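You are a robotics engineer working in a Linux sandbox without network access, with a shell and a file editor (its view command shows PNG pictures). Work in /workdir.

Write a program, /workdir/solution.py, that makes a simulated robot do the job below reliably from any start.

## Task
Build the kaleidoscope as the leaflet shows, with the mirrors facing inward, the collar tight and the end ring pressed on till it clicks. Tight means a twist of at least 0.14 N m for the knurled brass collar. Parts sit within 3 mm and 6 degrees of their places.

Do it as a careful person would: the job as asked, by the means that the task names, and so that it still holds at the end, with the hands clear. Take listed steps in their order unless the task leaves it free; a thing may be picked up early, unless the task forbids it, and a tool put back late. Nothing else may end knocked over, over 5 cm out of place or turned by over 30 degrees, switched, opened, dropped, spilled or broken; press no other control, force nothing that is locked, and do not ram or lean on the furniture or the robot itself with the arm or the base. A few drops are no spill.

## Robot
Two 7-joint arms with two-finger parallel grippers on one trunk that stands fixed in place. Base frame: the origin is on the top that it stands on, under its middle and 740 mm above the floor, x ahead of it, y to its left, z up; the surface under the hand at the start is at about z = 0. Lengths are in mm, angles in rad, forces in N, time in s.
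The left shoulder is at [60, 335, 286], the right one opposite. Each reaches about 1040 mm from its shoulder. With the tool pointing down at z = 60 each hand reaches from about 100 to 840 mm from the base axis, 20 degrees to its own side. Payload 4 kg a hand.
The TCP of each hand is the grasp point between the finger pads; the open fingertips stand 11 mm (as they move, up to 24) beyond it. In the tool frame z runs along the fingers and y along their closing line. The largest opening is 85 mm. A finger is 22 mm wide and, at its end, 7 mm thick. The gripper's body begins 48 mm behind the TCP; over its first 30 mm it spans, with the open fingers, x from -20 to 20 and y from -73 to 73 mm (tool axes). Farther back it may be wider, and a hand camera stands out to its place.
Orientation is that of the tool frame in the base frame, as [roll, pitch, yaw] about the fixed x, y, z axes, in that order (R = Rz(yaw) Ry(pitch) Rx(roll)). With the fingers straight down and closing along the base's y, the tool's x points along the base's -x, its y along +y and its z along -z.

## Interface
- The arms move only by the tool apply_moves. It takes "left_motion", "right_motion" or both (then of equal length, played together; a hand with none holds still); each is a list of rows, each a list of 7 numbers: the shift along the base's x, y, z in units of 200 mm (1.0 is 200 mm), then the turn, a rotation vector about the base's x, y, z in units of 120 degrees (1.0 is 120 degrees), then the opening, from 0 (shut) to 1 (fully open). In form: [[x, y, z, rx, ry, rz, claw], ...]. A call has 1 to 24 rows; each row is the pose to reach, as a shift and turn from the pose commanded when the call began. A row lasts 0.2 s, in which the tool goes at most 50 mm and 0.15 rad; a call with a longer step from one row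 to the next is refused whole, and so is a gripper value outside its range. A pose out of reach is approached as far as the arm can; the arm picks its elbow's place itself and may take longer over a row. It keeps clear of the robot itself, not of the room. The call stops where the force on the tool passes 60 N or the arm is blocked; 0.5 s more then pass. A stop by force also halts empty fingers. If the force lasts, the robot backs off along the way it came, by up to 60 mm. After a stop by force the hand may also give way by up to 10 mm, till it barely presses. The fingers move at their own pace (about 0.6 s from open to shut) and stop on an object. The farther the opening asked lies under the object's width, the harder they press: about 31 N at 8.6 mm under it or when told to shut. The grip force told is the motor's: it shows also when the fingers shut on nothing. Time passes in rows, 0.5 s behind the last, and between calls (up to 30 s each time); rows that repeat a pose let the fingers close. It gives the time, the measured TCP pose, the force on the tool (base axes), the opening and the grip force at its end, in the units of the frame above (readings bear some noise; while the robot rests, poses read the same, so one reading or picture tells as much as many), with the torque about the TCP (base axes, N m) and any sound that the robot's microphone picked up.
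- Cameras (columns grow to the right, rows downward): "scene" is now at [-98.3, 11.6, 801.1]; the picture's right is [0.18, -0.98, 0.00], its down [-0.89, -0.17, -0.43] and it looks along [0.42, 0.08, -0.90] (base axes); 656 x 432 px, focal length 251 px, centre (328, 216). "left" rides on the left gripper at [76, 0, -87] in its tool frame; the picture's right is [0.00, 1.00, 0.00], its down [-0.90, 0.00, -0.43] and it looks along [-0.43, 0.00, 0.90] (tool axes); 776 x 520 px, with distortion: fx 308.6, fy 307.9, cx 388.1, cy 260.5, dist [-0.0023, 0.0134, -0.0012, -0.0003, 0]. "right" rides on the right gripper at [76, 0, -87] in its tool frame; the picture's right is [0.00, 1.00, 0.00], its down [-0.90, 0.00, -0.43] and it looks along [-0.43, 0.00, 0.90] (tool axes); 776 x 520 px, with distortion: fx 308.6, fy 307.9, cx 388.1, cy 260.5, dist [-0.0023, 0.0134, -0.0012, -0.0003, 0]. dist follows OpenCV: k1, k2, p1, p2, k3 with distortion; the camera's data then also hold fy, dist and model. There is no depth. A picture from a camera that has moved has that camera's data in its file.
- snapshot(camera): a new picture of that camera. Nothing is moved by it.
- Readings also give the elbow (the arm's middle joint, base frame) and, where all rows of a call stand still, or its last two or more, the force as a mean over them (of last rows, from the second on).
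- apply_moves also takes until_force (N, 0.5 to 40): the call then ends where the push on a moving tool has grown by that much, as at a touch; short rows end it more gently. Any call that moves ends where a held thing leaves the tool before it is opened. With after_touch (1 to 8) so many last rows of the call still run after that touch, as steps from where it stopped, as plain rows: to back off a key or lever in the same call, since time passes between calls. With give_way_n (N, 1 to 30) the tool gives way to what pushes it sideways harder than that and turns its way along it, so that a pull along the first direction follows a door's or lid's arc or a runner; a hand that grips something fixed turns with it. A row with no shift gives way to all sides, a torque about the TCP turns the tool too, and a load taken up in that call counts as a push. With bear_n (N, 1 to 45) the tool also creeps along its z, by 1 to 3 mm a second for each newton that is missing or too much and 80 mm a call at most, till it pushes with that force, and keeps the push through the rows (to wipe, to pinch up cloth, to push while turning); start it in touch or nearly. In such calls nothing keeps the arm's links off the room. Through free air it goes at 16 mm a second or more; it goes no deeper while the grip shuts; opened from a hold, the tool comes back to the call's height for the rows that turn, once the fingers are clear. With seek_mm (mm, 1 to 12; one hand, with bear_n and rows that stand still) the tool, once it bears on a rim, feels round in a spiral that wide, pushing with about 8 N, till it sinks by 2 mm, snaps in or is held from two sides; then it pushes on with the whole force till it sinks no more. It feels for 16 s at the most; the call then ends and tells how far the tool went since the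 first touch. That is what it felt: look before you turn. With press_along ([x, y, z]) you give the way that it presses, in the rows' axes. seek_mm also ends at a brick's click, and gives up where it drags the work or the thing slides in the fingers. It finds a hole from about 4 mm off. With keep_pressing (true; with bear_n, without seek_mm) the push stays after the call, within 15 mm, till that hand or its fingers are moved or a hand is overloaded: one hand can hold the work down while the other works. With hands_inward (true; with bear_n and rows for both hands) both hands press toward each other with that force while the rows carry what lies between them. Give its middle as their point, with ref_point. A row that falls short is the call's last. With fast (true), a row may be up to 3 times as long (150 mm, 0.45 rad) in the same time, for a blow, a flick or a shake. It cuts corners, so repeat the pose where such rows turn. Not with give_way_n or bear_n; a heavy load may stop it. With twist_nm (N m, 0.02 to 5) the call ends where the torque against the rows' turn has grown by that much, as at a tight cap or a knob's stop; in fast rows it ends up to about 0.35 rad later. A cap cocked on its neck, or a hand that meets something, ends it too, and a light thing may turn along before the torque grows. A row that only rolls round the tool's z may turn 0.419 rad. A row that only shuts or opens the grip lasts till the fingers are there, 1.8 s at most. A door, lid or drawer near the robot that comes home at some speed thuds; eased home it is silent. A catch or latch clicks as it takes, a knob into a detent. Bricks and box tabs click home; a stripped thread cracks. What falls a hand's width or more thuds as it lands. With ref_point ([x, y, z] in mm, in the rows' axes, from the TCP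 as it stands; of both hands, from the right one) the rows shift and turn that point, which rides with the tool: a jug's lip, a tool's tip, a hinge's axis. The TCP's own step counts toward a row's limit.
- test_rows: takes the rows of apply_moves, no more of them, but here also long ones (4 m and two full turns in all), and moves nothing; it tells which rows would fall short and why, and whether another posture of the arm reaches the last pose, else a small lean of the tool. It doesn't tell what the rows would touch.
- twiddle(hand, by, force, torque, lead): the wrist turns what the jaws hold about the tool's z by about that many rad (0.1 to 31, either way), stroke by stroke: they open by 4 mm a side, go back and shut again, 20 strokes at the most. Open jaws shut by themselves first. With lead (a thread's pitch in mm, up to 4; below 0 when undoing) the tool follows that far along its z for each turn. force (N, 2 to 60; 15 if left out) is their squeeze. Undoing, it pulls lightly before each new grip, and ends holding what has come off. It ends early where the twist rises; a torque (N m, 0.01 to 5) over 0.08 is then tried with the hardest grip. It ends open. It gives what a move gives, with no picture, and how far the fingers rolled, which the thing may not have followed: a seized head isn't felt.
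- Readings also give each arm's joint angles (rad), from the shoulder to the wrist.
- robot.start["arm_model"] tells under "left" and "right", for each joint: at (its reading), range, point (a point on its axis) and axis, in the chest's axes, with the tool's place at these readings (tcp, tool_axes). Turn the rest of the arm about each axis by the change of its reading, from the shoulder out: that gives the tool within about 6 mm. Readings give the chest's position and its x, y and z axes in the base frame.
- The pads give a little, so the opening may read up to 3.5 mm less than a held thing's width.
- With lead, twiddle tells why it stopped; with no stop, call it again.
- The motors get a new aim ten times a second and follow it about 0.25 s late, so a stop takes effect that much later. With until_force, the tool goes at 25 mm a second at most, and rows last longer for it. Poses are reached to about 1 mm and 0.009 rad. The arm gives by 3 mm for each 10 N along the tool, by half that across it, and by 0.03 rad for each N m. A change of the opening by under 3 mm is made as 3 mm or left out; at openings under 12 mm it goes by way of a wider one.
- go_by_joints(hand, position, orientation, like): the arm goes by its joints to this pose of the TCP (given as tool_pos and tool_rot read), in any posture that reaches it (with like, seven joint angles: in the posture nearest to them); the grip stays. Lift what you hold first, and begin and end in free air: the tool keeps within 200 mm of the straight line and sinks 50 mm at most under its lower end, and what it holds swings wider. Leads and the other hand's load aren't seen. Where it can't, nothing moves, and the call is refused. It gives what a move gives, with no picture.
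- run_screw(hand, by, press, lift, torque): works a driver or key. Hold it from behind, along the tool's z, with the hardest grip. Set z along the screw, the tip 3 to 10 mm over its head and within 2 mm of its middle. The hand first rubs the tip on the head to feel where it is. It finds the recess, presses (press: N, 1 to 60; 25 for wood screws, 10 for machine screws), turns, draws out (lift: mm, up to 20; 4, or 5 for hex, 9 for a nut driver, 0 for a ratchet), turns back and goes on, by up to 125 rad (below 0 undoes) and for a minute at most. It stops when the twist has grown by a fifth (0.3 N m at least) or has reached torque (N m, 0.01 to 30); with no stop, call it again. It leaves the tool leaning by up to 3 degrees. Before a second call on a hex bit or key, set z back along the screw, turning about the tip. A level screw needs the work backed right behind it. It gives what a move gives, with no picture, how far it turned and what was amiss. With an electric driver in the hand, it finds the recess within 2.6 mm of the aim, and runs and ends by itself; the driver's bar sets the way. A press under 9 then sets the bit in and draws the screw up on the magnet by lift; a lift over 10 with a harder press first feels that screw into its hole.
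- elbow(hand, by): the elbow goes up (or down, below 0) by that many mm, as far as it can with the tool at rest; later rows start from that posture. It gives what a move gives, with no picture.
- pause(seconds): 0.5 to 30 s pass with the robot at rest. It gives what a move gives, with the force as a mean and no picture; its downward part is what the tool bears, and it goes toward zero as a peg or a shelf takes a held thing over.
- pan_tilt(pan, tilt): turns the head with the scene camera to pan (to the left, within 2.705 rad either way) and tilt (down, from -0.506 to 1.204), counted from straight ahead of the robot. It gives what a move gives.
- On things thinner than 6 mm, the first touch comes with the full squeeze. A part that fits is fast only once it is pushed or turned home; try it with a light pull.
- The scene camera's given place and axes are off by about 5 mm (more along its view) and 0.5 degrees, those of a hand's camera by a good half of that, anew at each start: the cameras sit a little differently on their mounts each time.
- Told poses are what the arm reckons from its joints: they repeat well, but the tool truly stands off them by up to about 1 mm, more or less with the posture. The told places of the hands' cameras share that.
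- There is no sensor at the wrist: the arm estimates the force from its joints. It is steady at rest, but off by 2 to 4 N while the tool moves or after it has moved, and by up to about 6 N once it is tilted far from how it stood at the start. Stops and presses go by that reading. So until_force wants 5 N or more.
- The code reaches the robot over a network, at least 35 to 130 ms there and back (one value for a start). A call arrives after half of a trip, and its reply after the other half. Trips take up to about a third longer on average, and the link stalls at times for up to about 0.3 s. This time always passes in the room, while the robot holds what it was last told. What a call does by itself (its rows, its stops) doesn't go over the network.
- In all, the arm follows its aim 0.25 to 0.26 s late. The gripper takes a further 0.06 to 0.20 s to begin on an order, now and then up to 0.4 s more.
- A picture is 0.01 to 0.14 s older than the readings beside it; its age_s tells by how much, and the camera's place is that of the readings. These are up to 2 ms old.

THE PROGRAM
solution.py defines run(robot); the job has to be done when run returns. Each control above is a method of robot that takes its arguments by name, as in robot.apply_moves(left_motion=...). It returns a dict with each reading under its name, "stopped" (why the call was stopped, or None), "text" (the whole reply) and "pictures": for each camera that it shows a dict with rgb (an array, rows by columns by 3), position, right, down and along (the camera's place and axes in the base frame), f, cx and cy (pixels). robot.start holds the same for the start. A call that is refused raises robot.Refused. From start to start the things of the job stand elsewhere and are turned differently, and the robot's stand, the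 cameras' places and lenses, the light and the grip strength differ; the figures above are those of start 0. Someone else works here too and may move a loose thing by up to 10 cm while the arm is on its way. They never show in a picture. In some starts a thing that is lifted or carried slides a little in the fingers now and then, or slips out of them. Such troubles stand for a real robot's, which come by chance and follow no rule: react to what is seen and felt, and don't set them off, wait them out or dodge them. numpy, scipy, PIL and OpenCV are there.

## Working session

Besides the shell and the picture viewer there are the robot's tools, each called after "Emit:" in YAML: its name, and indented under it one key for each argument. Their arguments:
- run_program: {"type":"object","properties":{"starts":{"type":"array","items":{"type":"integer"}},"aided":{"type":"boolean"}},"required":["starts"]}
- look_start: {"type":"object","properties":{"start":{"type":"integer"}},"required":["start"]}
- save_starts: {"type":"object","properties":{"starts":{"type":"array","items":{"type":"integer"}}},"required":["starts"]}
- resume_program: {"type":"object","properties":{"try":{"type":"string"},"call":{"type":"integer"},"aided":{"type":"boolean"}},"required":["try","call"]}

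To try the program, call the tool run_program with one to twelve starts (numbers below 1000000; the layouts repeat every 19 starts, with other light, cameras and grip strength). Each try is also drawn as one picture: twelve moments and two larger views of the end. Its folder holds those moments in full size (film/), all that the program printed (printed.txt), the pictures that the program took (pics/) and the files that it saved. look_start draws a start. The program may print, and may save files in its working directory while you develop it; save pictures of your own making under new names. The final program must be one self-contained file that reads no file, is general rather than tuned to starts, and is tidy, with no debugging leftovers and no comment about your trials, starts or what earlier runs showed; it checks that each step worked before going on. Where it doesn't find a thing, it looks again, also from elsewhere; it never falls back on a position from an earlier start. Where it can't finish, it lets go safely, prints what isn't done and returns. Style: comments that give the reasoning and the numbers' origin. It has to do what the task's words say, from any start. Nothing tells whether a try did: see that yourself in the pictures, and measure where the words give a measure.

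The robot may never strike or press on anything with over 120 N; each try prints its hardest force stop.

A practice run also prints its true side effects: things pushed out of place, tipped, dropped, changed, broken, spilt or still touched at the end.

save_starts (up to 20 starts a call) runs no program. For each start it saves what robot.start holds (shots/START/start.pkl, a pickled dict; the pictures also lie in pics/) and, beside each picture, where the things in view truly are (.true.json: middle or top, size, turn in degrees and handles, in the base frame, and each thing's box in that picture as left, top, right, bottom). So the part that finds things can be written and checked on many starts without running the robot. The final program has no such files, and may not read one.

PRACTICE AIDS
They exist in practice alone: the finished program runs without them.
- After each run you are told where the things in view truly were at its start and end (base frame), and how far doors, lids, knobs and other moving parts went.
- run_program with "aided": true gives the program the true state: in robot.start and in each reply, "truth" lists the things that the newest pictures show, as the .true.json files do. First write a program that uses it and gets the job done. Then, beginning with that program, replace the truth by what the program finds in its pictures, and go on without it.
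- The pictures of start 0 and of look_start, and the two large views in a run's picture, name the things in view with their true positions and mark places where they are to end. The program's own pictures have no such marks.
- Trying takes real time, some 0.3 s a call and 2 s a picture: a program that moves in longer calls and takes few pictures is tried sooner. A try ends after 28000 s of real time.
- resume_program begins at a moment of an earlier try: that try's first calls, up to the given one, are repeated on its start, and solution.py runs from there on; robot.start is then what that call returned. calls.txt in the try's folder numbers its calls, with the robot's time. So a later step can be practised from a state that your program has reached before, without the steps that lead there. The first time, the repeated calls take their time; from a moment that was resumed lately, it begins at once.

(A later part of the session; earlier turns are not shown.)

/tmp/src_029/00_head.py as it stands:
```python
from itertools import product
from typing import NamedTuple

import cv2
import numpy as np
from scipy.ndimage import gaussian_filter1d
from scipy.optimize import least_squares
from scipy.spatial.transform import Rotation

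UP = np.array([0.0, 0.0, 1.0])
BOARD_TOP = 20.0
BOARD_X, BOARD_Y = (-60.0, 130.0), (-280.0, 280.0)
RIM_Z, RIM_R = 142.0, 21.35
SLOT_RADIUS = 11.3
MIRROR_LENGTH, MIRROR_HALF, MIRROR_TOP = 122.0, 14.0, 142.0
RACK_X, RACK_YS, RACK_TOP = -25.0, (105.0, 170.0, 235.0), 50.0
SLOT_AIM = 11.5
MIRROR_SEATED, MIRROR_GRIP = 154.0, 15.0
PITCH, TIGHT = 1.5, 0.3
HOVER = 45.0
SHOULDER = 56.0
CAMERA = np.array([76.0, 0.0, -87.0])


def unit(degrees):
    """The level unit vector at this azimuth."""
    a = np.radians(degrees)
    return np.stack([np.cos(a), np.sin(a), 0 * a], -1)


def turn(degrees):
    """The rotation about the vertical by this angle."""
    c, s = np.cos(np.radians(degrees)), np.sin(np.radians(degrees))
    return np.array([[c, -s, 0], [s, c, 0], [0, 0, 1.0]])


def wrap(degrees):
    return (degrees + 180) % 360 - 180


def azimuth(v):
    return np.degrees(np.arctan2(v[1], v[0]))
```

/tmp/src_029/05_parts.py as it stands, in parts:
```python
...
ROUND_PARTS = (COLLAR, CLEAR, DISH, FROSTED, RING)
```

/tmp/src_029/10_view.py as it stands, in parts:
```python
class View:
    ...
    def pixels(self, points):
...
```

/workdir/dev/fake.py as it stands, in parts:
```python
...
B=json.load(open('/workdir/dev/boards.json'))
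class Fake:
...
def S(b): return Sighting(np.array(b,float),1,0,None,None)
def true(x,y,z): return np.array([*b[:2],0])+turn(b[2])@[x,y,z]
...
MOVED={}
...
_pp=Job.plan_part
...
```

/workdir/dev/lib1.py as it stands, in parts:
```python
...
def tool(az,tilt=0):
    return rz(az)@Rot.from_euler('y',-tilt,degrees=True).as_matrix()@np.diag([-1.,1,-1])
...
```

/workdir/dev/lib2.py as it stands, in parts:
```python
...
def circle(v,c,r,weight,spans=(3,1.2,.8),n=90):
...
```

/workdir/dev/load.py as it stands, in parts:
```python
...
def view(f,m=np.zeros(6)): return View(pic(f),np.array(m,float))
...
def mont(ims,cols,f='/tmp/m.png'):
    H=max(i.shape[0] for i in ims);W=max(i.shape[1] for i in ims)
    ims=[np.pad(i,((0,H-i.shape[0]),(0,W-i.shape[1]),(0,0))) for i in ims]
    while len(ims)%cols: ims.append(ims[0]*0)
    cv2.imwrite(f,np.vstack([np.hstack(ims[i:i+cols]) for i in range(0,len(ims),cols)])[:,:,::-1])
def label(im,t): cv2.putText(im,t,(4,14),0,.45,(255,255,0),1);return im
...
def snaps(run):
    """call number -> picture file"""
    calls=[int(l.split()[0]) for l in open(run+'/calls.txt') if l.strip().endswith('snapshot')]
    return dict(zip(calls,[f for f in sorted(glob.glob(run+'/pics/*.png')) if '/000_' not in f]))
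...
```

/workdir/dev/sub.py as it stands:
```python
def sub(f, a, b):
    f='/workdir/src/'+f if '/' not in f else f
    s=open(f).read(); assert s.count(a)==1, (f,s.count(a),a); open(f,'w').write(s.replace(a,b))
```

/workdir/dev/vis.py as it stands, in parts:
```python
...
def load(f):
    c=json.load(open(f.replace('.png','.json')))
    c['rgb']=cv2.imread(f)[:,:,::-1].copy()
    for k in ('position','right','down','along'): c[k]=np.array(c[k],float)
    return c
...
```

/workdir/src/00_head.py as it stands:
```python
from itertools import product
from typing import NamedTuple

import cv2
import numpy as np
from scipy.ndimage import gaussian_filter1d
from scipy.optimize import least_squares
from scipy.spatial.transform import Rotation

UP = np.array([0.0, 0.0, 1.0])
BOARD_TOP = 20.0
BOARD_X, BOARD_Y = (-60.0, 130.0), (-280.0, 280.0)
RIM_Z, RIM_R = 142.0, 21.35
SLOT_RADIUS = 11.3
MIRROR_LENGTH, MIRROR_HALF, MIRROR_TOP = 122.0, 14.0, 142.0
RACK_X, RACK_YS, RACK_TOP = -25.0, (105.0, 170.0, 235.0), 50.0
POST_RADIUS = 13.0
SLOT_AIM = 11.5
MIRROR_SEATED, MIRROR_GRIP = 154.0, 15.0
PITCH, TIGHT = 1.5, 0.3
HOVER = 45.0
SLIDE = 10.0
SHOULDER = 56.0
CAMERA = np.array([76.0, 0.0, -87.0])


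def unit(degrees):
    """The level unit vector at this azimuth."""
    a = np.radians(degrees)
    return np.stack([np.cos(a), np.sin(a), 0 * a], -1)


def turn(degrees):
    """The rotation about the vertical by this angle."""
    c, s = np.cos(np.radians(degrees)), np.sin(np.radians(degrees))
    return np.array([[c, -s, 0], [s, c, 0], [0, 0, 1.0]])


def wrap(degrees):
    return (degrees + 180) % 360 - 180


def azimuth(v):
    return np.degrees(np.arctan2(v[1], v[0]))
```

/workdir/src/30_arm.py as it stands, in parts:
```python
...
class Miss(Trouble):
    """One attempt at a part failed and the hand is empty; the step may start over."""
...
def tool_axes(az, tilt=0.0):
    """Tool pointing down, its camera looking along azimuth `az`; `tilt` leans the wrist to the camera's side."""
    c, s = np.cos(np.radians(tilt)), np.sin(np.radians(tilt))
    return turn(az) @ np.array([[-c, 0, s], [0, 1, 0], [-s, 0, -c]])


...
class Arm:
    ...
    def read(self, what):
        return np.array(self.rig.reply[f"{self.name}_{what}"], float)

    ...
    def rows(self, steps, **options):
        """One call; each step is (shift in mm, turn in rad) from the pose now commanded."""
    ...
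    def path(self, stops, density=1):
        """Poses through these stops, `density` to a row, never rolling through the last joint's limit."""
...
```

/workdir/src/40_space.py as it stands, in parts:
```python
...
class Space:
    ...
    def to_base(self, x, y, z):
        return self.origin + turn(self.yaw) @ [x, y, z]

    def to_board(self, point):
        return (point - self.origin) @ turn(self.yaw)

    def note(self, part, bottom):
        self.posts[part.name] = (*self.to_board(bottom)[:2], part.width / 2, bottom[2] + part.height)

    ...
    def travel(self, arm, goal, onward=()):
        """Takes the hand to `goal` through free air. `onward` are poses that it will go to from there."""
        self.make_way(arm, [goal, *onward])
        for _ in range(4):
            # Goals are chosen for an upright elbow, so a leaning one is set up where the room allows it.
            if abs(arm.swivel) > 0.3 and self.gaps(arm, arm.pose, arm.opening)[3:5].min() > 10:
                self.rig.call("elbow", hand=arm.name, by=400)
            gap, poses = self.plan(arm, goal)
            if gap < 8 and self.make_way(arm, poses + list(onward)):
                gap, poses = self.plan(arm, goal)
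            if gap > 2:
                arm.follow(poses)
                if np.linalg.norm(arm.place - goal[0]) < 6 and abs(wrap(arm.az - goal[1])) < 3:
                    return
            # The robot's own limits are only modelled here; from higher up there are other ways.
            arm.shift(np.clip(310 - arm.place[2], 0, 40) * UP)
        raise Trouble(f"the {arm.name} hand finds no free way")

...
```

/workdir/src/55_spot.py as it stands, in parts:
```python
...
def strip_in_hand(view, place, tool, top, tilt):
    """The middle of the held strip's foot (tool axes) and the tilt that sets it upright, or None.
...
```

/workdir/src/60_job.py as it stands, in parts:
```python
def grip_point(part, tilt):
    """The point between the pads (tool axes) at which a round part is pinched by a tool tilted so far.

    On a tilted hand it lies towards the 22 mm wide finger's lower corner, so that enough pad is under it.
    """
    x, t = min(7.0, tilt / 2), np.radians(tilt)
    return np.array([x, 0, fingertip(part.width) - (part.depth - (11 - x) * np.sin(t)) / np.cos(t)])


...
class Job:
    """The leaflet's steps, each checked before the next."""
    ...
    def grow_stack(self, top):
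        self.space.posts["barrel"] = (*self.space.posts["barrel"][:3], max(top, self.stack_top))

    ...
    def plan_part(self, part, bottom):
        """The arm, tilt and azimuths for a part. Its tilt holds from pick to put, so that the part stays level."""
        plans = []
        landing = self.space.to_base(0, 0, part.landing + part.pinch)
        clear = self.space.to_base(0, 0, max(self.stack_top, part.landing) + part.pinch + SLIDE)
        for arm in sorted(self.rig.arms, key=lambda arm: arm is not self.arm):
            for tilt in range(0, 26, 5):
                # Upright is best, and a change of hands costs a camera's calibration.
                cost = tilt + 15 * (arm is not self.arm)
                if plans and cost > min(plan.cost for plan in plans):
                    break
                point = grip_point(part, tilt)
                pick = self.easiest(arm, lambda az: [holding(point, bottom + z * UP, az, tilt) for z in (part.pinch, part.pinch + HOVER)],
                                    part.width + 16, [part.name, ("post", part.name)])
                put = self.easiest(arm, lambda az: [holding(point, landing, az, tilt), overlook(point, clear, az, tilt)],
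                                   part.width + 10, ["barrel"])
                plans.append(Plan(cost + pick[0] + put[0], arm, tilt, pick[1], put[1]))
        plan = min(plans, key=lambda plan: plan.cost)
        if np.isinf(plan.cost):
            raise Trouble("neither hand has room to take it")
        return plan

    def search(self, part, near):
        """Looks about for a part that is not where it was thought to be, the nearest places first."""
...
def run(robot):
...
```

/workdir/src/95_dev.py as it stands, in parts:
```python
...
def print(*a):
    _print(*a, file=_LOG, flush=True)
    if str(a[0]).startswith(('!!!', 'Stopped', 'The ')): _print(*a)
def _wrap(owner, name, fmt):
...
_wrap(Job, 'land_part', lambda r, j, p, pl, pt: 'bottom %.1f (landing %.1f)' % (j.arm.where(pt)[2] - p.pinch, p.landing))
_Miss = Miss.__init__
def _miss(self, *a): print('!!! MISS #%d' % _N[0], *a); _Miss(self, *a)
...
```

```bash
cd /workdir && sed -i 's/if abs(arm.swivel) > 0.3 and self.gaps/if abs(arm.swivel) > 0.4 and self.gaps/' src/40_space.py && cat > dev/fake_moved.py <<'E'
# random displaced parts in the kinematic stand-in
import sys
args=sys.argv[1:]; sys.argv=sys.argv[:1]
src=open('/workdir/dev/fake.py').read().split("if __name__")[0]
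exec(src)
n,seed,count=args[0],int(args[1]),int(args[2])
rng=np.random.default_rng(seed)
Job.fit_mirror=lambda s,y:(s.space.posts.pop(('mirror',y)),s.grow_stack(MIRROR_SEATED))
def spot(v,part,sp):
    R.held=part.width;return S(true(*MOVED.get(part.name,part.home)))
for k in range(count):
    part=ROUND_PARTS[rng.integers(5)]
    while True:
        p=np.array(part.home[:2])+rng.uniform(30,100)*unit(rng.uniform(0,360))[:2]
        others=[(0,0,50)]+[(RACK_X,y,22) for y in RACK_YS]+[(*q.home[:2],q.width/2) for q in ROUND_PARTS if q is not part]+([(*part.home[:2],13)] if part.home[2]>20 else [])
        r=part.width/2
        if all(np.hypot(p[0]-o[0],p[1]-o[1])>o[2]+r+3 for o in others) and BOARD_X[0]+10<p[0]<BOARD_X[1]-10 and BOARD_Y[0]+10<p[1]<BOARD_Y[1]-10: break
    MOVED.clear();MOVED[part.name]=(*p,20)
    b=np.array(B[n]);R=Fake(n);t=time.time();print('start',n,part.name,p,end=' ');run(R)
    print('   t %.0f cpu %.0f'%(R.t,time.time()-t),R.least,'q7 %.0f'%R.q7,' | '.join(l for l in R.log if l.startswith((part.name[:5],'GAP'))),flush=True)
E
(python3 dev/fake.py 0 5 2 21 > /tmp/a.txt 2>&1 & python3 dev/fake.py 15 33 34 > /tmp/b.txt 2>&1; wait; cat /tmp/a.txt /tmp/b.txt)
(python3 dev/fake_moved.py 0 1 10 > /tmp/a.txt 2>&1 & python3 dev/fake_moved.py 2 2 10 > /tmp/b.txt 2>&1; wait; cat /tmp/a.txt /tmp/b.txt)
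```

```text
start 0 The kaleidoscope is built.
   t 297 cpu 3 [ 25.  99.  99.  40. 184.  44. 161. 144.] q7 147 m l t0 c6 | m l t0 c11 | m l t0 c17 | colla l t0 c3 | twiddle 150 from roll 90 | clear l t5 c12 | chip  l t0 c9 | frost l t0 c4 | end r l t0 c6
start 5 The kaleidoscope is built.
   t 299 cpu 4 [ 40.  99.  99.  44. 184.  47.  97. 232.] q7 151 m l t0 c6 | m l t0 c10 | m l t0 c17 | colla l t0 c2 | twiddle 150 from roll 70 | clear l t20 c32 | chip  l t15 c29 | frost l t0 c6 | end r l t0 c8
start 2 The kaleidoscope is built.
   t 364 cpu 5 [ 4. 99. 99.  9. 16. 71.  8. 22.] q7 167 JOINTS | m l t0 c8 | m l t0 c82 | m l t20 c107 | colla l t0 c12 | twiddle 120 from roll 140 | clear r t25 c52 | WAY [113.  86. 290.] | clear r t25 c40 | chip  r t25 c37 | frost r t5 c15 | end r r t0 c14
start 21 The kaleidoscope is built.
   t 365 cpu 5 [ 4. 99. 99.  8. 14. 71.  8. 22.] q7 172 JOINTS | m l t0 c8 | m l t0 c81 | m l t20 c107 | colla l t0 c12 | twiddle 120 from roll 140 | clear r t25 c52 | WAY [114.  86. 290.] | clear r t25 c40 | chip  r t25 c37 | frost r t5 c15 | end r r t0 c13
start 15 The kaleidoscope is built.
   t 372 cpu 6 [ 4. 99. 99.  9. 13. 71.  8. 22.] q7 174 ELBOW | JOINTS | m l t0 c8 | m l t0 c82 | m l t20 c108 | colla l t0 c12 | twiddle 120 from roll 140 | clear r t25 c52 | WAY [114.  86. 290.] | clear r t25 c44 | chip  r t25 c45 | frost r t5 c18 | end r r t0 c15
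start 33 The kaleidoscope is built.
   t 364 cpu 5 [ 4. 99. 99. 24. -2. 71.  8. 22.] q7 172 JOINTS | m l t0 c8 | m l t0 c83 | m l t20 c107 | colla l t0 c12 | twiddle 120 from roll 140 | clear r t25 c52 | WAY [113.  86. 290.] | clear r t25 c40 | chip  r t25 c37 | frost r t5 c15 | end r r t0 c13
start 34 The kaleidoscope is built.
   t 364 cpu 5 [ 4. 99. 99.  7. -3. 72.  8. 22.] q7 171 JOINTS | m l t0 c8 | m l t0 c82 | m l t20 c107 | colla l t0 c12 | twiddle 120 from roll 140 | clear r t25 c52 | WAY [113.  86. 290.] | clear r t25 c40 | chip  r t25 c37 | frost r t5 c15 | end r r t0 c13
start 0 chip dish [   8. -263.] The kaleidoscope is built.
   t 239 cpu 3 [ 25.  99.  99.  40. 184.  29. 161. 144.] q7 150 chip  l t0 c7 | chip  l t0 c16
start 0 chip dish [ -19. -242.] The kaleidoscope is built.
   t 230 cpu 3 [ 25.  99.  99.  40. 184.  22. 161. 144.] q7 150 chip  l t0 c7 | chip  l t0 c8
start 0 end ring [  83. -262.] The kaleidoscope is built.
   t 231 cpu 3 [ 25.  99.  99.  40. 179.  30. 161. 107.] q7 149 end r l t0 c6 | end r l t0 c5
start 0 chip dish [ -23. -166.] The kaleidoscope is built.
   t 232 cpu 3 [ 25.  99.  99.  40. 184.  51. 161. 144.] q7 149 chip  l t0 c7 | chip  l t5 c14
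start 0 collar [ 31. 175.] The kaleidoscope is built.
   t 232 cpu 3 [ 25.  99.  99.  54. 184.  39. 161. 144.] q7 149 colla l t0 c3 | colla l t0 c6
start 0 frosted pane [ 96. -73.] The kaleidoscope is built.
   t 231 cpu 3 [ 25.  99.  99.  36. 170.  39. 161. 144.] q7 157 frost l t0 c4 | frost l t0 c5
start 0 clear pane [ 29. -71.] The kaleidoscope is built.
   t 229 cpu 3 [ 43.  99.  99.  40. 184.  44. 161. 144.] q7 149 clear l t5 c16 | clear l t5 c20
start 0 end ring [  38. -216.] The kaleidoscope is built.
   t 230 cpu 3 [ 25.  99.  99.  40. 184.  39. 161. 144.] q7 149 end r l t0 c6 | end r l t0 c5
start 0 end ring [  48. -237.] The kaleidoscope is built.
   t 230 cpu 3 [ 25.  99.  99.  40. 184.  32. 161. 142.] q7 149 end r l t0 c6 | end r l t0 c5
start 0 chip dish [   6. -251.] The kaleidoscope is built.
   t 230 cpu 3 [ 25.  99.  99.  40. 184.  21. 161. 144.] q7 150 chip  l t0 c7 | chip  l t0 c7
start 2 end ring [  90. -257.] The kaleidoscope is built.
   t 291 cpu 5 [ 5. 99. 99.  9. 16. 71.  8. 22.] q7 142 end r r t0 c14 | end r r t0 c14
start 2 clear pane [-44. -79.] Stopped at clear pane: neither hand has room to take it. Not done: clear pane, chip dish, frosted pane, end ring.
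   t 203 cpu 4 [27. 99. 99.  9. 16. 71.  8. 22.] q7 142 clear r t25 c52 | clear r t25 c40
start 2 chip dish [ -42. -269.] The kaleidoscope is built.
   t 293 cpu 5 [ 5. 99. 99.  9. 16. 71.  8. 22.] q7 142 chip  r t25 c37 | chip  r t0 c18
start 2 chip dish [  10. -187.] The kaleidoscope is built.
   t 292 cpu 5 [ 5. 99. 99.  9. 16. 71.  8. 22.] q7 142 chip  r t25 c37 | chip  r t25 c34
start 2 end ring [ 116. -265.] The kaleidoscope is built.
   t 292 cpu 5 [ 5. 99. 99.  9. 16. 71.  8. 22.] q7 142 end r r t0 c14 | end r r t0 c19
start 2 clear pane [  27. -153.] The kaleidoscope is built.
   t 293 cpu 7 [ 5. 99. 99.  9. 16. 71.  6. 22.] q7 142 clear r t25 c52 | clear r t25 c40 | clear r t15 c57
start 2 chip dish [  -2. -172.] The kaleidoscope is built.
   t 292 cpu 6 [ 5. 99. 99.  9. 16. 71.  8. 22.] q7 142 chip  r t25 c37 | chip  r t25 c36
start 2 frosted pane [  23. -159.] The kaleidoscope is built.
   t 293 cpu 6 [ 5. 99. 99.  9. 16. 71.  8. 22.] q7 142 frost r t5 c15 | frost r t10 c34
start 2 frosted pane [  18. -162.] The kaleidoscope is built.
   t 292 cpu 5 [ 5. 99. 99.  9. 16. 71.  8. 22.] q7 142 frost r t5 c15 | frost r t25 c33
start 2 chip dish [ -37. -253.] The kaleidoscope is built.
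   t 293 cpu 6 [ 5. 99. 99.  9. 16. 71.  8. 22.] q7 142 chip  r t25 c37 | chip  r t0 c21
```

```bash
cd /workdir && sed -i 's/for tilt in range(0, 26, 5):/for tilt in range(0, TILT_MOST + 1, 5):/' src/60_job.py && sed -i 's/^HOVER = 45.0/HOVER = 45.0\nTILT_MOST = 25/' src/00_head.py && cat > dev/cover.py <<'E'
import sys
args=sys.argv[1:]; sys.argv=sys.argv[:1]
exec(open('/workdir/dev/fake.py').read().split("if __name__")[0])
n=args[0];TILT_MOST=int(args[1])
Job.fit_mirror=lambda s,y:(s.space.posts.pop(('mirror',y)),s.grow_stack(MIRROR_SEATED))
_fp=Job.fit_part
def fp(s,part):
    keep=s.space.posts[part.name];rows=[];bad=tot=0
    for dx in range(100,-101,-20):
        row=''
        for dy in range(100,-101,-20):
            p=np.array(part.home[:2])+[dx,dy];r=part.width/2
            others=[v[:3] for k,v in s.space.posts.items() if k!=part.name and not(k[0]=='rack')]+[(RACK_X,y,20) for y in RACK_YS]
            if np.hypot(dx,dy)>101 or not all(np.hypot(p[0]-o[0],p[1]-o[1])>o[2]+r+2 for o in others) or not(BOARD_X[0]+5<p[0]<BOARD_X[1]-5 and BOARD_Y[0]+5<p[1]<BOARD_Y[1]-5): row+='  . ';continue
            bt=s.space.to_base(*p,20);s.space.note(part,bt);tot+=1
            try: r=_pp(s,part._replace(depth=min(part.depth,part.pinch)),bt);row+=' %s%02d'%(r.arm.name[0],r.tilt)
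            except Trouble: row+='  X ';bad+=1
        if row.strip(' .'): rows.append('%4d'%(part.home[0]+dx)+row)
    print(part.name,bad,'of',tot);print('\n'.join(rows),flush=True)
    s.space.posts[part.name]=keep
    _fp(s,part)
Job.fit_part=fp
b=np.array(B[n]);R=Fake(n);run(R)
E
(python3 dev/cover.py 2 40 > /tmp/a.txt 2>&1 & (python3 dev/cover.py 5 40;python3 dev/cover.py 0 40) > /tmp/b.txt 2>&1; wait; cat /tmp/a.txt; grep -E ' of |X|3[05]|40 ' /tmp/b.txt)
```

```text
collar 0 of 49
 120  .  l00 l00 l00 l00 l00 l00 l00 l00 l00  . 
 100  .  l00 l00 l00 l00 l00 l00 l00 l00 l00  . 
  80 l00 l00 l00 l00 l00 l00 l00 l00 l00 l00 l00
  60  .  l00 l00 l00 l00 l00 l00 l00 l00 l00  . 
  40  .  l00 l00 l00 l00 l00 l00 l00 l00 l00  . 
  20  .   .   .  l00  .   .   .  l00  .   .   . 
clear pane 0 of 15
  60  .   .  l00  .   .   .   .   .   .   .   . 
  40  .   .   .  r25  .   .   .  r15  .   .   . 
  20  .   .   .  r25 r25 r25 l25 l25 r15  .   . 
   0  .   .   .  l00  .   .   .  l30  .   .   . 
 -20  .   .   .  r35  .   .   .  r25  .   .   . 
 -40  .   .   .  r35  .   .   .  r25  .   .   . 
chip dish 0 of 27
  60  .   .   .   .   .   .   .   .  r00  .   . 
  40  .   .   .   .   .   .   .   .  r00  .   . 
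  20  .  r25 r25 r25  .   .   .  r00 r00  .   . 
   0  .   .  r25 r25 r25 r25 r00 r00 r00  .   . 
 -20  .   .   .  r25 r25 r25 r25 r00 r00  .   . 
 -40  .   .  r25 r25 r25 r25 r25 r00 r00  .   . 
frosted pane 0 of 32
 110  .  r05 r00 r00 r00 r00 r00 r00 r00  .   . 
  90  .  r05 r05 r05  .   .   .  r00  .   .   . 
  70  .  l05 l00 r10  .   .   .  r05  .   .   . 
  50  .   .  r25 r25  .   .   .  r05  .   .   . 
  30  .   .   .  r25 r25 r25 r10 r10 r05  .   . 
  10  .   .   .  r30  .   .   .  r25 r10 r05  . 
 -10  .   .   .  r35  .   .   .  r25 r25  .   . 
end ring 0 of 46
 110  .   .  r00 r00 r00 r00 r00 r00 r00  .   . 
  90  .   .   .  r00 r00 r00 r00 r00 r00  .   . 
  70  .   .   .  r00 r00 r00 r00 r00 r00  .   . 
  50  .   .   .  r25 r00 r00 r00 r00 r00  .   . 
  30  .   .  r25 r25 r25 r00 r00 r00 r00  .   . 
  10  .   .  r25 r25 r30 r25 r00 r00 r00  .   . 
 -10  .   .   .  r25 r25 r25 r25 r00 r00  .   . 
 -30  .   .   .   .   .  r25  .   .   .   .   . 
The kaleidoscope is built.
collar 0 of 49
  40  .  l00 l00 l00 l00 l00 l00 l00 l00 l00  . 
clear pane 0 of 15
  40  .   .   .  l10  .   .   .  l20  .   .   . 
   0  .   .   .  l35  .   .   .  l20  .   .   . 
 -20  .   .   .  l40  .   .   .  l25  .   .   . 
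 -40  .   .   .  l40  .   .   .  l25  .   .   . 
chip dish 0 of 27
  40  .   .   .   .   .   .   .   .  l00  .   . 
 -40  .   .  l25 l25 l20 l15 l15 l15 l10  .   . 
frosted pane 0 of 32
  30  .   .   .  l15 l10 l10 l10 l10 l10  .   . 
  10  .   .   .  l30  .   .   .  l15 l10 l10  . 
 -10  .   .   .  l35  .   .   .  l20 l15  .   . 
end ring 0 of 46
  30  .   .  l10 l05 l05 l05 l05 l00 l00  .   . 
 -30  .   .   .   .   .  l15  .   .   .   .   . 
collar 0 of 49
  40  .  l00 l00 l00 l00 l00 l00 l00 l00 l00  . 
clear pane 0 of 15
  40  .   .   .  l05  .   .   .  l00  .   .   . 
 -40  .   .   .  r05  .   .   .  l10  .   .   . 
chip dish 0 of 27
  40  .   .   .   .   .   .   .   .  l00  .   . 
 -40  .   .  l15 l10 l05 l05 l00 l00 l05  .   . 
frosted pane 0 of 32
  30  .   .   .  l05 l00 l00 l00 l00 l00  .   . 
end ring 0 of 46
  30  .   .  l00 l00 l00 l00 l00 l00 l00  .   . 
 -30  .   .   .   .   .  l00  .   .   .   .   . 
```

```bash
cd /workdir && python3 - <<'E'
import sys;sys.path.insert(0,'dev')
from sub import sub
sub('src/60_job.py','range(0, TILT_MOST + 1, 5)','range(0, 41, 5)')
sub('src/00_head.py','\nTILT_MOST = 25','')
sub('src/60_job.py','''    On a tilted hand it lies towards the 22 mm wide finger's lower corner, so that enough pad is under it.
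    """
    x, t = min(7.0, tilt / 2), np.radians(tilt)
''','''    On a tilted hand it lies towards the 22 mm wide finger's lower corner, so far that the pad still
    reaches half the part's depth under it.
    """
    t = np.radians(tilt)
    x = 11 - part.depth / max(2 * np.sin(t), part.depth / 11)
''')
sub('src/95_dev.py',"_Miss = Miss.__init__","_wrap(Job, 'search', lambda r, j, p, n: '%s -> %s' % (p.name, j.space.to_board(r)))\n_Miss = Miss.__init__")
E
cat > dev/summ.py <<'E'
import sys,glob,re
import numpy as np
H={'collar':(80,170),'clear pane':(-20,-115),'chip dish':(-20,-210),'frosted pane':(70,-115),'end ring':(70,-210)}
for d in sorted(sum([glob.glob('/workdir/runs/%s_start*'%a) for a in sys.argv[1:]],[])):
    L=open(d+'/log.txt').read().split('\n');ev=[];tries=[0];step=0;sw=0
    for l in L:
        if l.startswith('=== step'): step=int(l.split()[2])
        if 'MISS' in l: ev.append('s%d %s'%(step,l[9:40]))
        if l.startswith('Stopped'): ev.append(l)
        m=re.search(r'spot (.*?) (NONE|\[.*q([\d.]+).*board \[(.*)\])',l)
        if m:
            if m[2]=='NONE': ev.append(m[1]+' NONE')
            else:
                p=np.array(m[4].split(),float)
                if np.hypot(*(p[:2]-H[m[1]]))>4: ev.append('%s at %s'%(m[1],p.round()))
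                if float(m[3])<.62: ev.append('%s q%s'%(m[1],m[3]))
        m=re.search(r'land_part bottom ([\d.]+) \(landing ([\d.]+)',l)
        if m and abs(float(m[1])-float(m[2]))>2: ev.append('s%d landed %+.1f'%(step,float(m[1])-float(m[2])))
        m=re.search(r'strip_in_hand top \[(.*?)\] -> (None|\(array\(\[(.*?)\]\), (?:np.float64\()?([-\d.]+))',l)
        if m:
            if m[2]=='None': ev.append('s%d strip None'%step)
            else:
                t=np.array(m[1].split(),float);f=np.array(m[3].split(','),float)
                sl=np.linalg.norm(f-t)-122
                if abs(sl)>2.5: ev.append('s%d slid %.0f'%(step,sl))
            tries+= [0]*(step+1-len(tries));tries[step]+=1
        if re.search(r'lies_in_place .* False|centre_part|find_strip NONE|shows_blue False|search ',l): ev.append('s%d %s'%(step,l.strip()[:40]))
        if 'felt' in l or 'seek' in l: ev.append('s%d SEEK'%step)
        m=re.search(r' sw(-?\d+)',l)
        if m and step>1: sw=max(sw,abs(int(m[1])))
    print(d.split('/')[-1],'tries',tries[2:],'sw',sw,'|',' ; '.join(ev))
E
python3 dev/summ.py 030; dev/build.sh
```

```text
030_start12 tries [1, 6, 1] sw 11 | s2 slid 4 ; s3 slid 5 ; s3 slid 5 ; s3 slid 4
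030_start13 tries [1, 3, 1] sw 19 | s9 landed -2.3
030_start14 tries [1, 1, 1] sw 31 | 
030_start16 tries [1, 1, 2] sw 13 | s2 #19 it slipped out of the finge ; s3 slid 5
030_start18 tries [1, 1, 2] sw 22 | 
030_start19 tries [1, 3, 1] sw 11 | 
030_start2 tries [1, 1, 3] sw 25 | s3 #38 it slipped out of the finge
030_start21 tries [2, 1, 2] sw 89 | Stopped at frosted pane: the right hand finds no free way. Not done: frosted pane, end ring.
030_start22 tries [1, 1, 1] sw 22 | s2 #19 it slipped out of the finge ; s2 slid 8
030_start28 tries [1, 1, 2] sw 26 | 
030_start33 tries [1, 1, 2] sw 89 | s4 slid 4 ; s4 slid 4 ; Stopped at frosted pane: the right hand finds no free way. Not done: frosted pane, end ring.
030_start36 tries [1, 1, 1] sw 36 | s2 #24 it slipped out of the finge
1524 solution.py
```

```bash
cd /workdir && for s in 12 13 19; do echo == $s; awk '/=== step 3/{p=1} /=== step 4/{p=0} p' runs/030_start$s/log.txt | grep -E 'strip_in_hand|fit_round|uf5|settle' | sed -E 's/ roll.* F \[/ F [/' | cut -c1-170; done; grep -A1 calibrate runs/030_start1[239]/log.txt | grep calib; grep slot_dir runs/030_start1[239]/log.txt
```

```text
== 12
    settle #35 err [-0.08  0.35  0.01] 
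    strip_in_hand top [-0.15 -0.    9.7 ] -> (array([ -1.28,   0.16, 130.37]), np.float64(-0.52844951930452)) 
    fit_round [276.06 219.83 142.  ] q0.92 g0.03 d [-0.04 -0.01] 
#42 L t66 n13 uf5 [267.9 226.  277.1] az45.1 tl-0.2 F [0.7, 0.5, 1.1] w 2.9 TOUCH
    strip_in_hand top [-0.15 -0.    9.7 ] -> (array([ -1.01,  -0.06, 133.83]), np.float64(-0.4019119138685481)) 
    fit_round [276.26 219.81 142.  ] q0.89 g0.05 d [ 0.16 -0.03] 
#46 L t70 n11 uf5 [267.7 227.3 277.6] az45.1 tl-0.2 F [0.2, -1.5, 0.8] w 2.9
    settle #50 err [ 0.13 -0.15  0.37] 
#51 L t76 n12 uf5 [268.6 226.8 277.1] az45.1 tl-0.2 F [0.4, 0.3, -0.9] w 2.9 TOUCH
    strip_in_hand top [-0.15 -0.    9.7 ] -> (array([ -1.18,   0.54, 133.33]), np.float64(-0.48347281558001004)) 
    fit_round [275.96 219.76 142.  ] q0.92 g0.05 d [-0.14 -0.08] 
#57 L t83 n12 uf5 [267.1 227.3 277.9] az44.9 tl-0.1 F [-0.7, 0.3, -0.5] w 2.9
    settle #60 err [0.33 0.07 0.37] 
#61 L t89 n12 uf5 [267.8 227.3 277.1] az44.9 tl-0.1 F [0.3, 0.1, -1.7] w 2.9 TOUCH
    strip_in_hand top [-0.15 -0.    9.7 ] -> (array([ -0.8 ,  -0.07, 136.33]), np.float64(-0.3012635418801713)) 
    fit_round [276.05 219.57 142.  ] q0.90 g0.04 d [-0.05 -0.28] 
#65 L t93 n11 uf5 [267.3 227.  280.7] az44.9 tl-0.1 F [0.1, 0.7, -0.6] w 2.9
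    settle #67 err [ 0.16  0.04 -0.13] 
#68 L t97 n12 uf5 [267.9 227.  279.6] az44.9 tl-0.1 F [-0.2, 0.4, -2.1] w 2.9 TOUCH
    strip_in_hand top [-0.15 -0.    9.7 ] -> (array([ -0.69,   0.67, 136.81]), np.float64(-0.2536996377710082)) 
    fit_round [275.95 219.74 142.  ] q0.90 g0.02 d [-0.15 -0.11] 
#72 L t102 n12 uf5 [268.3 227.9 280.6] az44.9 tl-0.1 F [0.6, -0.4, 0.9] w 2.9
    settle #73 err [ 0.11 -0.14 -0.51] 
#74 L t104 n12 uf5 [268.2 227.7 280.1] az44.9 tl-0.1 F [1.1, 0.1, 0.6] w 2.9 TOUCH
    strip_in_hand top [-0.15 -0.    9.7 ] -> (array([ -0.88,   0.19, 135.97]), np.float64(-0.3413760418776851)) 
    fit_round [276.44 219.69 142.  ] q0.90 g0.07 d [ 0.35 -0.16] 
#79 L t110 n12 uf5 [267.7 226.  280.5] az45.1 tl0.0 F [0.6, 0.9, -0.4] w 2.9
    settle #82 err [-0.1   0.05  0.43] 
#83 L t116 n12 uf5 [267.7 226.3 273.7] az45.1 tl0.0 F [0.4, -0.4, 0.2] w 2.9
== 13
    settle #35 err [-0.02 -0.61 -0.29] 
    strip_in_hand top [-0.02  0.    9.2 ] -> (array([ -0.15,  -0.55, 130.57]), np.float64(-0.06144717484045869)) 
    fit_round [277.03 218.77 142.  ] q0.88 g-0.04 d [ 0.35 -0.56] 
#42 L t64 n12 uf5 [267.7 227.6 275. ] az44.8 tl-0.0 F [-0.4, -0.9, -0.2] w 2.9
    settle #46 err [ 0.11  0.11 -0.07] 
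#47 L t71 n12 uf5 [268.3 227.4 273.6] az44.9 tl-0.0 F [-0.4, -0.8, 0.3] w 2.9 TOUCH
    strip_in_hand top [-0.02  0.    9.2 ] -> (array([ -0.49,  -0.76, 130.02]), np.float64(-0.220810128092316)) 
    fit_round [277.28 218.82 142.  ] q0.86 g-0.04 d [ 0.6 -0.5] 
#51 L t76 n13 uf5 [268.5 227.6 275.1] az44.9 tl-0.0 F [0.1, -1.5, -0.1] w 2.9
    settle #58 err [ 0.23 -0.1  -0.22] 
#59 L t86 n12 uf5 [268.5 227.5 273.2] az44.9 tl-0.0 F [-1.4, -1.1, 0.9] w 2.9 TOUCH
    strip_in_hand top [-0.02  0.    9.2 ] -> (array([ -0.56,  -0.97, 130.51]), np.float64(-0.2571384543052541)) 
    fit_round [277.03 218.72 142.  ] q0.88 g0.00 d [ 0.35 -0.6 ] 
#65 L t92 n12 uf5 [266.9 227.7 275.4] az44.9 tl-0.0 F [0.0, -1.5, -0.1] w 2.9
    settle #70 err [-0.01 -0.11 -0.31] 
#71 L t101 n12 uf5 [267.2 227.7 267.7] az44.9 tl-0.0 F [0.0, -0.9, 0.6] w 2.9
== 19
    settle #32 err [-0.11 -0.62  0.11] 
    strip_in_hand top [-0.11  0.    9.5 ] -> (array([  0.85,  -0.61, 131.68]), np.float64(0.4490897890475723)) 
    fit_round [276.12 218.75 142.  ] q0.83 g-0.11 d [-0.04  0.08] 
#39 L t61 n8 uf5 [268.  228.2 277. ] az44.9 tl-0.0 F [-1.3, 0.0, 1.4] w 2.7
    settle #41 err [-0.13  0.06 -0.28] 
#42 L t65 n12 uf5 [268.  227.8 273.2] az44.9 tl-0.0 F [-2.0, 0.1, 1.2] w 2.7 TOUCH
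    strip_in_hand top [-0.11  0.    9.5 ] -> (array([  1.13,  -0.71, 130.54]), np.float64(0.5814399501950736)) 
    fit_round [276.14 218.82 142.  ] q0.83 g-0.08 d [-0.01  0.15] 
#48 L t72 n13 uf5 [268.2 227.8 286.3] az44.8 tl0.2 F [-1.5, -0.7, 1.1] w 2.7 TOUCH
    strip_in_hand top [-0.11  0.    9.5 ] -> (array([  0.48,  -0.54, 131.69]), np.float64(0.2761057422825909)) 
    fit_round [276.  219.1 142. ] q0.78 g-0.10 d [-0.15  0.43] 
#53 L t77 n12 uf5 [267.4 227.9 275.9] az44.8 tl0.2 F [0.0, 0.4, 0.5] w 2.7
    settle #56 err [-0.03 -0.14 -0.19] 
#57 L t84 n12 uf5 [267.5 227.4 269.1] az44.8 tl0.2 F [1.1, 0.1, 0.7] w 2.7
runs/030_start12/log.txt:    calibrate [0.83 1.14 1.83] [-2.01 -0.82  4.12] [276.1  219.85 142.  ] 0.11
runs/030_start13/log.txt:    calibrate [ 0.82 -0.16 -0.67] [ 4.1  -2.21 -0.1 ] [276.68 219.32 142.  ] 0.17
runs/030_start19/log.txt:    calibrate [ 1.38 -1.12 -0.69] [-2.34  2.96  5.09] [276.15 218.67 142.  ] 0.19
runs/030_start12/log.txt:    slot_direction 14.99 
runs/030_start13/log.txt:    slot_direction 14.82 
runs/030_start19/log.txt:    slot_direction 14.96 
```

```bash
cd /workdir && cat > dev/entry.py <<'E'
import sys,glob,re
import numpy as np
OFF=((0, 0), (0, 0), (0, 0.4), (0, -0.4), (0.6, 0.2), (-0.6, 0.2), (0.6, -0.3), (-0.6, -0.3), (0, 0.8))
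out={}
for d in sorted(sum([glob.glob('/workdir/runs/%s_start*'%a) for a in sys.argv[1:]],[])):
    n=int(d.split('start')[1]);lay='B' if n%19 in (2,9,14,15,17) else 'A2' if n%19 in (5,6,8,11,18) else 'A1'
    for blk in open(d+'/log.txt').read().split('=== step ')[3:6]:
        step=int(blk[0]);pl=re.findall(r'plan_mirror (\w+) cost \d+ tilt (\d+) pick (\S+) put (\S+) slot (\S+)',blk)[-1]
        side=wrap=(float(pl[3])-float(pl[4]))
        s=[]
        for k,t in enumerate(blk.split('strip_in_hand')[1:]):
            f=re.search(r'array\(\[(.*?)\]',t)
            if not f: s.append('None');continue
            f=np.array(f[1].split(','),float)
            e=re.search(r'settle #\d+ err \[(.*?)\]',t)
            ax=re.search(r'd \[(.*?)\]',t)
            last=k==len(blk.split('strip_in_hand'))-2
            s.append('%s y%+.1f'%('OK' if last else 'x' if e else 'early',f[1]))
        out.setdefault((lay,step,'slot %d side %+d tilt %s'%(round(float(pl[4])/15)*15%360,side,pl[1])),[]).append('%d: '%n+', '.join(s))
for k in sorted(out): print(k,' | '.join(out[k]))
E
python3 dev/entry.py 029 030
```

```text
Traceback (most recent call last):
  File "/workdir/dev/entry.py", line 7, in <module>
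    for blk in open(d+'/log.txt').read().split('=== step ')[3:6]:
               ~~~~^^^^^^^^^^^^^^
FileNotFoundError: [Errno 2] No such file or directory: '/workdir/runs/029_start10/log.txt'
```

```bash
cd /workdir && sed -i "s#open(d+'/log.txt')#open((glob.glob(d+'/log.txt')+[d+'/printed.txt'])[0])#" dev/entry.py && python3 dev/entry.py 027 029 030
```

```text
('A1', 2, 'slot 15 side +90 tilt 0') 3: x y-1.4, OK y-0.6 | 10: OK y-0.2 | 20: OK y-0.7 | 4: OK y-0.6 | 7: OK y+0.1 | 12: OK y-0.9 | 13: OK y-0.9 | 16: OK y-0.5 | 19: OK y-0.2 | 22: OK y+1.1
('A1', 3, 'slot 135 side -90 tilt 0') 3: OK y-0.2 | 10: OK y-0.5 | 20: OK y-1.1 | 4: OK y+0.3 | 7: OK y+0.4 | 12: early y+0.2, x y-0.1, x y+0.5, x y-0.1, x y+0.7, OK y+0.2 | 13: x y-0.6, x y-0.8, OK y-1.0 | 16: OK y-0.3 | 19: x y-0.6, early y-0.7, OK y-0.5 | 22: OK y-0.3
('A1', 4, 'slot 255 side -90 tilt 0') 3: OK y-1.2 | 10: OK y-0.1 | 20: OK y+0.4 | 4: OK y-1.1 | 7: OK y+1.0 | 12: OK y-1.1 | 13: OK y-0.6 | 16: x y+0.2, OK y+0.1 | 19: OK y-0.3 | 22: OK y+0.9
('A2', 2, 'slot 15 side +90 tilt 0') 5: x y-0.1, OK y+0.3 | 11: OK y+0.7 | 6: OK y+0.1 | 8: OK y-0.2 | 18: OK y-0.0
('A2', 3, 'slot 135 side -90 tilt 0') 5: OK y+1.0 | 11: OK y-0.3 | 6: x y+0.3, OK y+0.2 | 8: OK y-0.6 | 18: OK y-0.5
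('A2', 4, 'slot 255 side -90 tilt 0') 5: OK y-0.6 | 11: OK y+0.4 | 6: OK y-0.4 | 8: OK y+0.3 | 18: x y+0.3, OK y+0.3
('B', 2, 'slot 60 side +90 tilt 0') 15: OK y-0.4 | 34: OK y-0.8 | 14: OK y+0.9 | 17: OK y-0.2 | 2: OK y-0.5 | 40: OK y+0.4 | 9: OK y+0.4 | 14: OK y+1.4 | 2: OK y-0.3 | 21: x y-0.0, OK y+0.4 | 28: OK y+0.3 | 33: OK y-1.0 | 36: OK y+0.7
('B', 3, 'slot 300 side -90 tilt 0') 15: OK y-0.3 | 34: OK y-1.3 | 14: OK y+1.0 | 17: OK y+0.4 | 2: OK y-0.6 | 40: OK y+0.7 | 9: OK y+0.6 | 14: OK y+0.3 | 2: OK y-0.3 | 21: OK y+1.0 | 28: OK y-0.6 | 33: OK y-0.7 | 36: OK y+0.1
('B', 4, 'slot 180 side +90 tilt 20') 15: OK y+0.9 | 34: x y-0.6, x y-0.3, OK y-0.3 | 14: OK y-0.1 | 17: x y+0.6, x y+0.5, OK y+0.3 | 2: x y+0.3, x y+0.7, OK y+0.9 | 40: OK y-0.1 | 9: x y+0.5, x y+0.7, x y+0.7, x y+0.9, x y+0.6, OK y+0.9 | 14: OK y-0.2 | 2: x y+0.2, x y+0.5, OK y+0.5 | 21: x y+0.2, OK y+0.7 | 28: x y-0.5, OK y-0.8 | 33: x y+0.3, OK y+0.2 | 36: OK y-0.3
```

```bash
cd /workdir && cat > dev/t_foot.py <<'E'
exec(open('/workdir/dev/load.py').read())
ims=[]
for run in ('runs/030_start12','runs/029_start9','runs/030_start13'):
    V=pickle.load(open(run+'/vision.pkl','rb'));S=snaps(run)
    looks={v['call']:v for v in V if v['kind']=='look'}
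    k=0
    for v in V:
        if v['kind']!='strip_in_hand': continue
        vw=view(S[v['call']],looks[v['call']]['mount']);place,tool,top,tilt=v['args']
        r=strip_in_hand(vw,place,tool,top,float(tilt))
        foot=place+tool@r[0]
        hang=tool@tool_axes(0,float(tilt)).T@tool_axes(0)
        c=vw.pixels(foot+14*hang[:,0]).round().astype(int)
        im=(np.clip(vw.rgb/255,0,1)**.7*255).astype(np.uint8)[c[1]-20:c[1]+70,c[0]-20:c[0]+20]
        im=cv2.resize(im,None,fx=5,fy=5,interpolation=cv2.INTER_CUBIC)
        q=vw.pixels(foot+14*hang[:,0]);cv2.circle(im,tuple(((q-c+20+.5)*5-.5).round().astype(int)),2,(255,0,255),-1)
        ims.append(label(im,'%s #%d y%.2f'%(run[-2:],v['call'],r[0][1])))
mont(ims[:16],8)
E
python3 dev/t_foot.py
```

```text
(no output)
```

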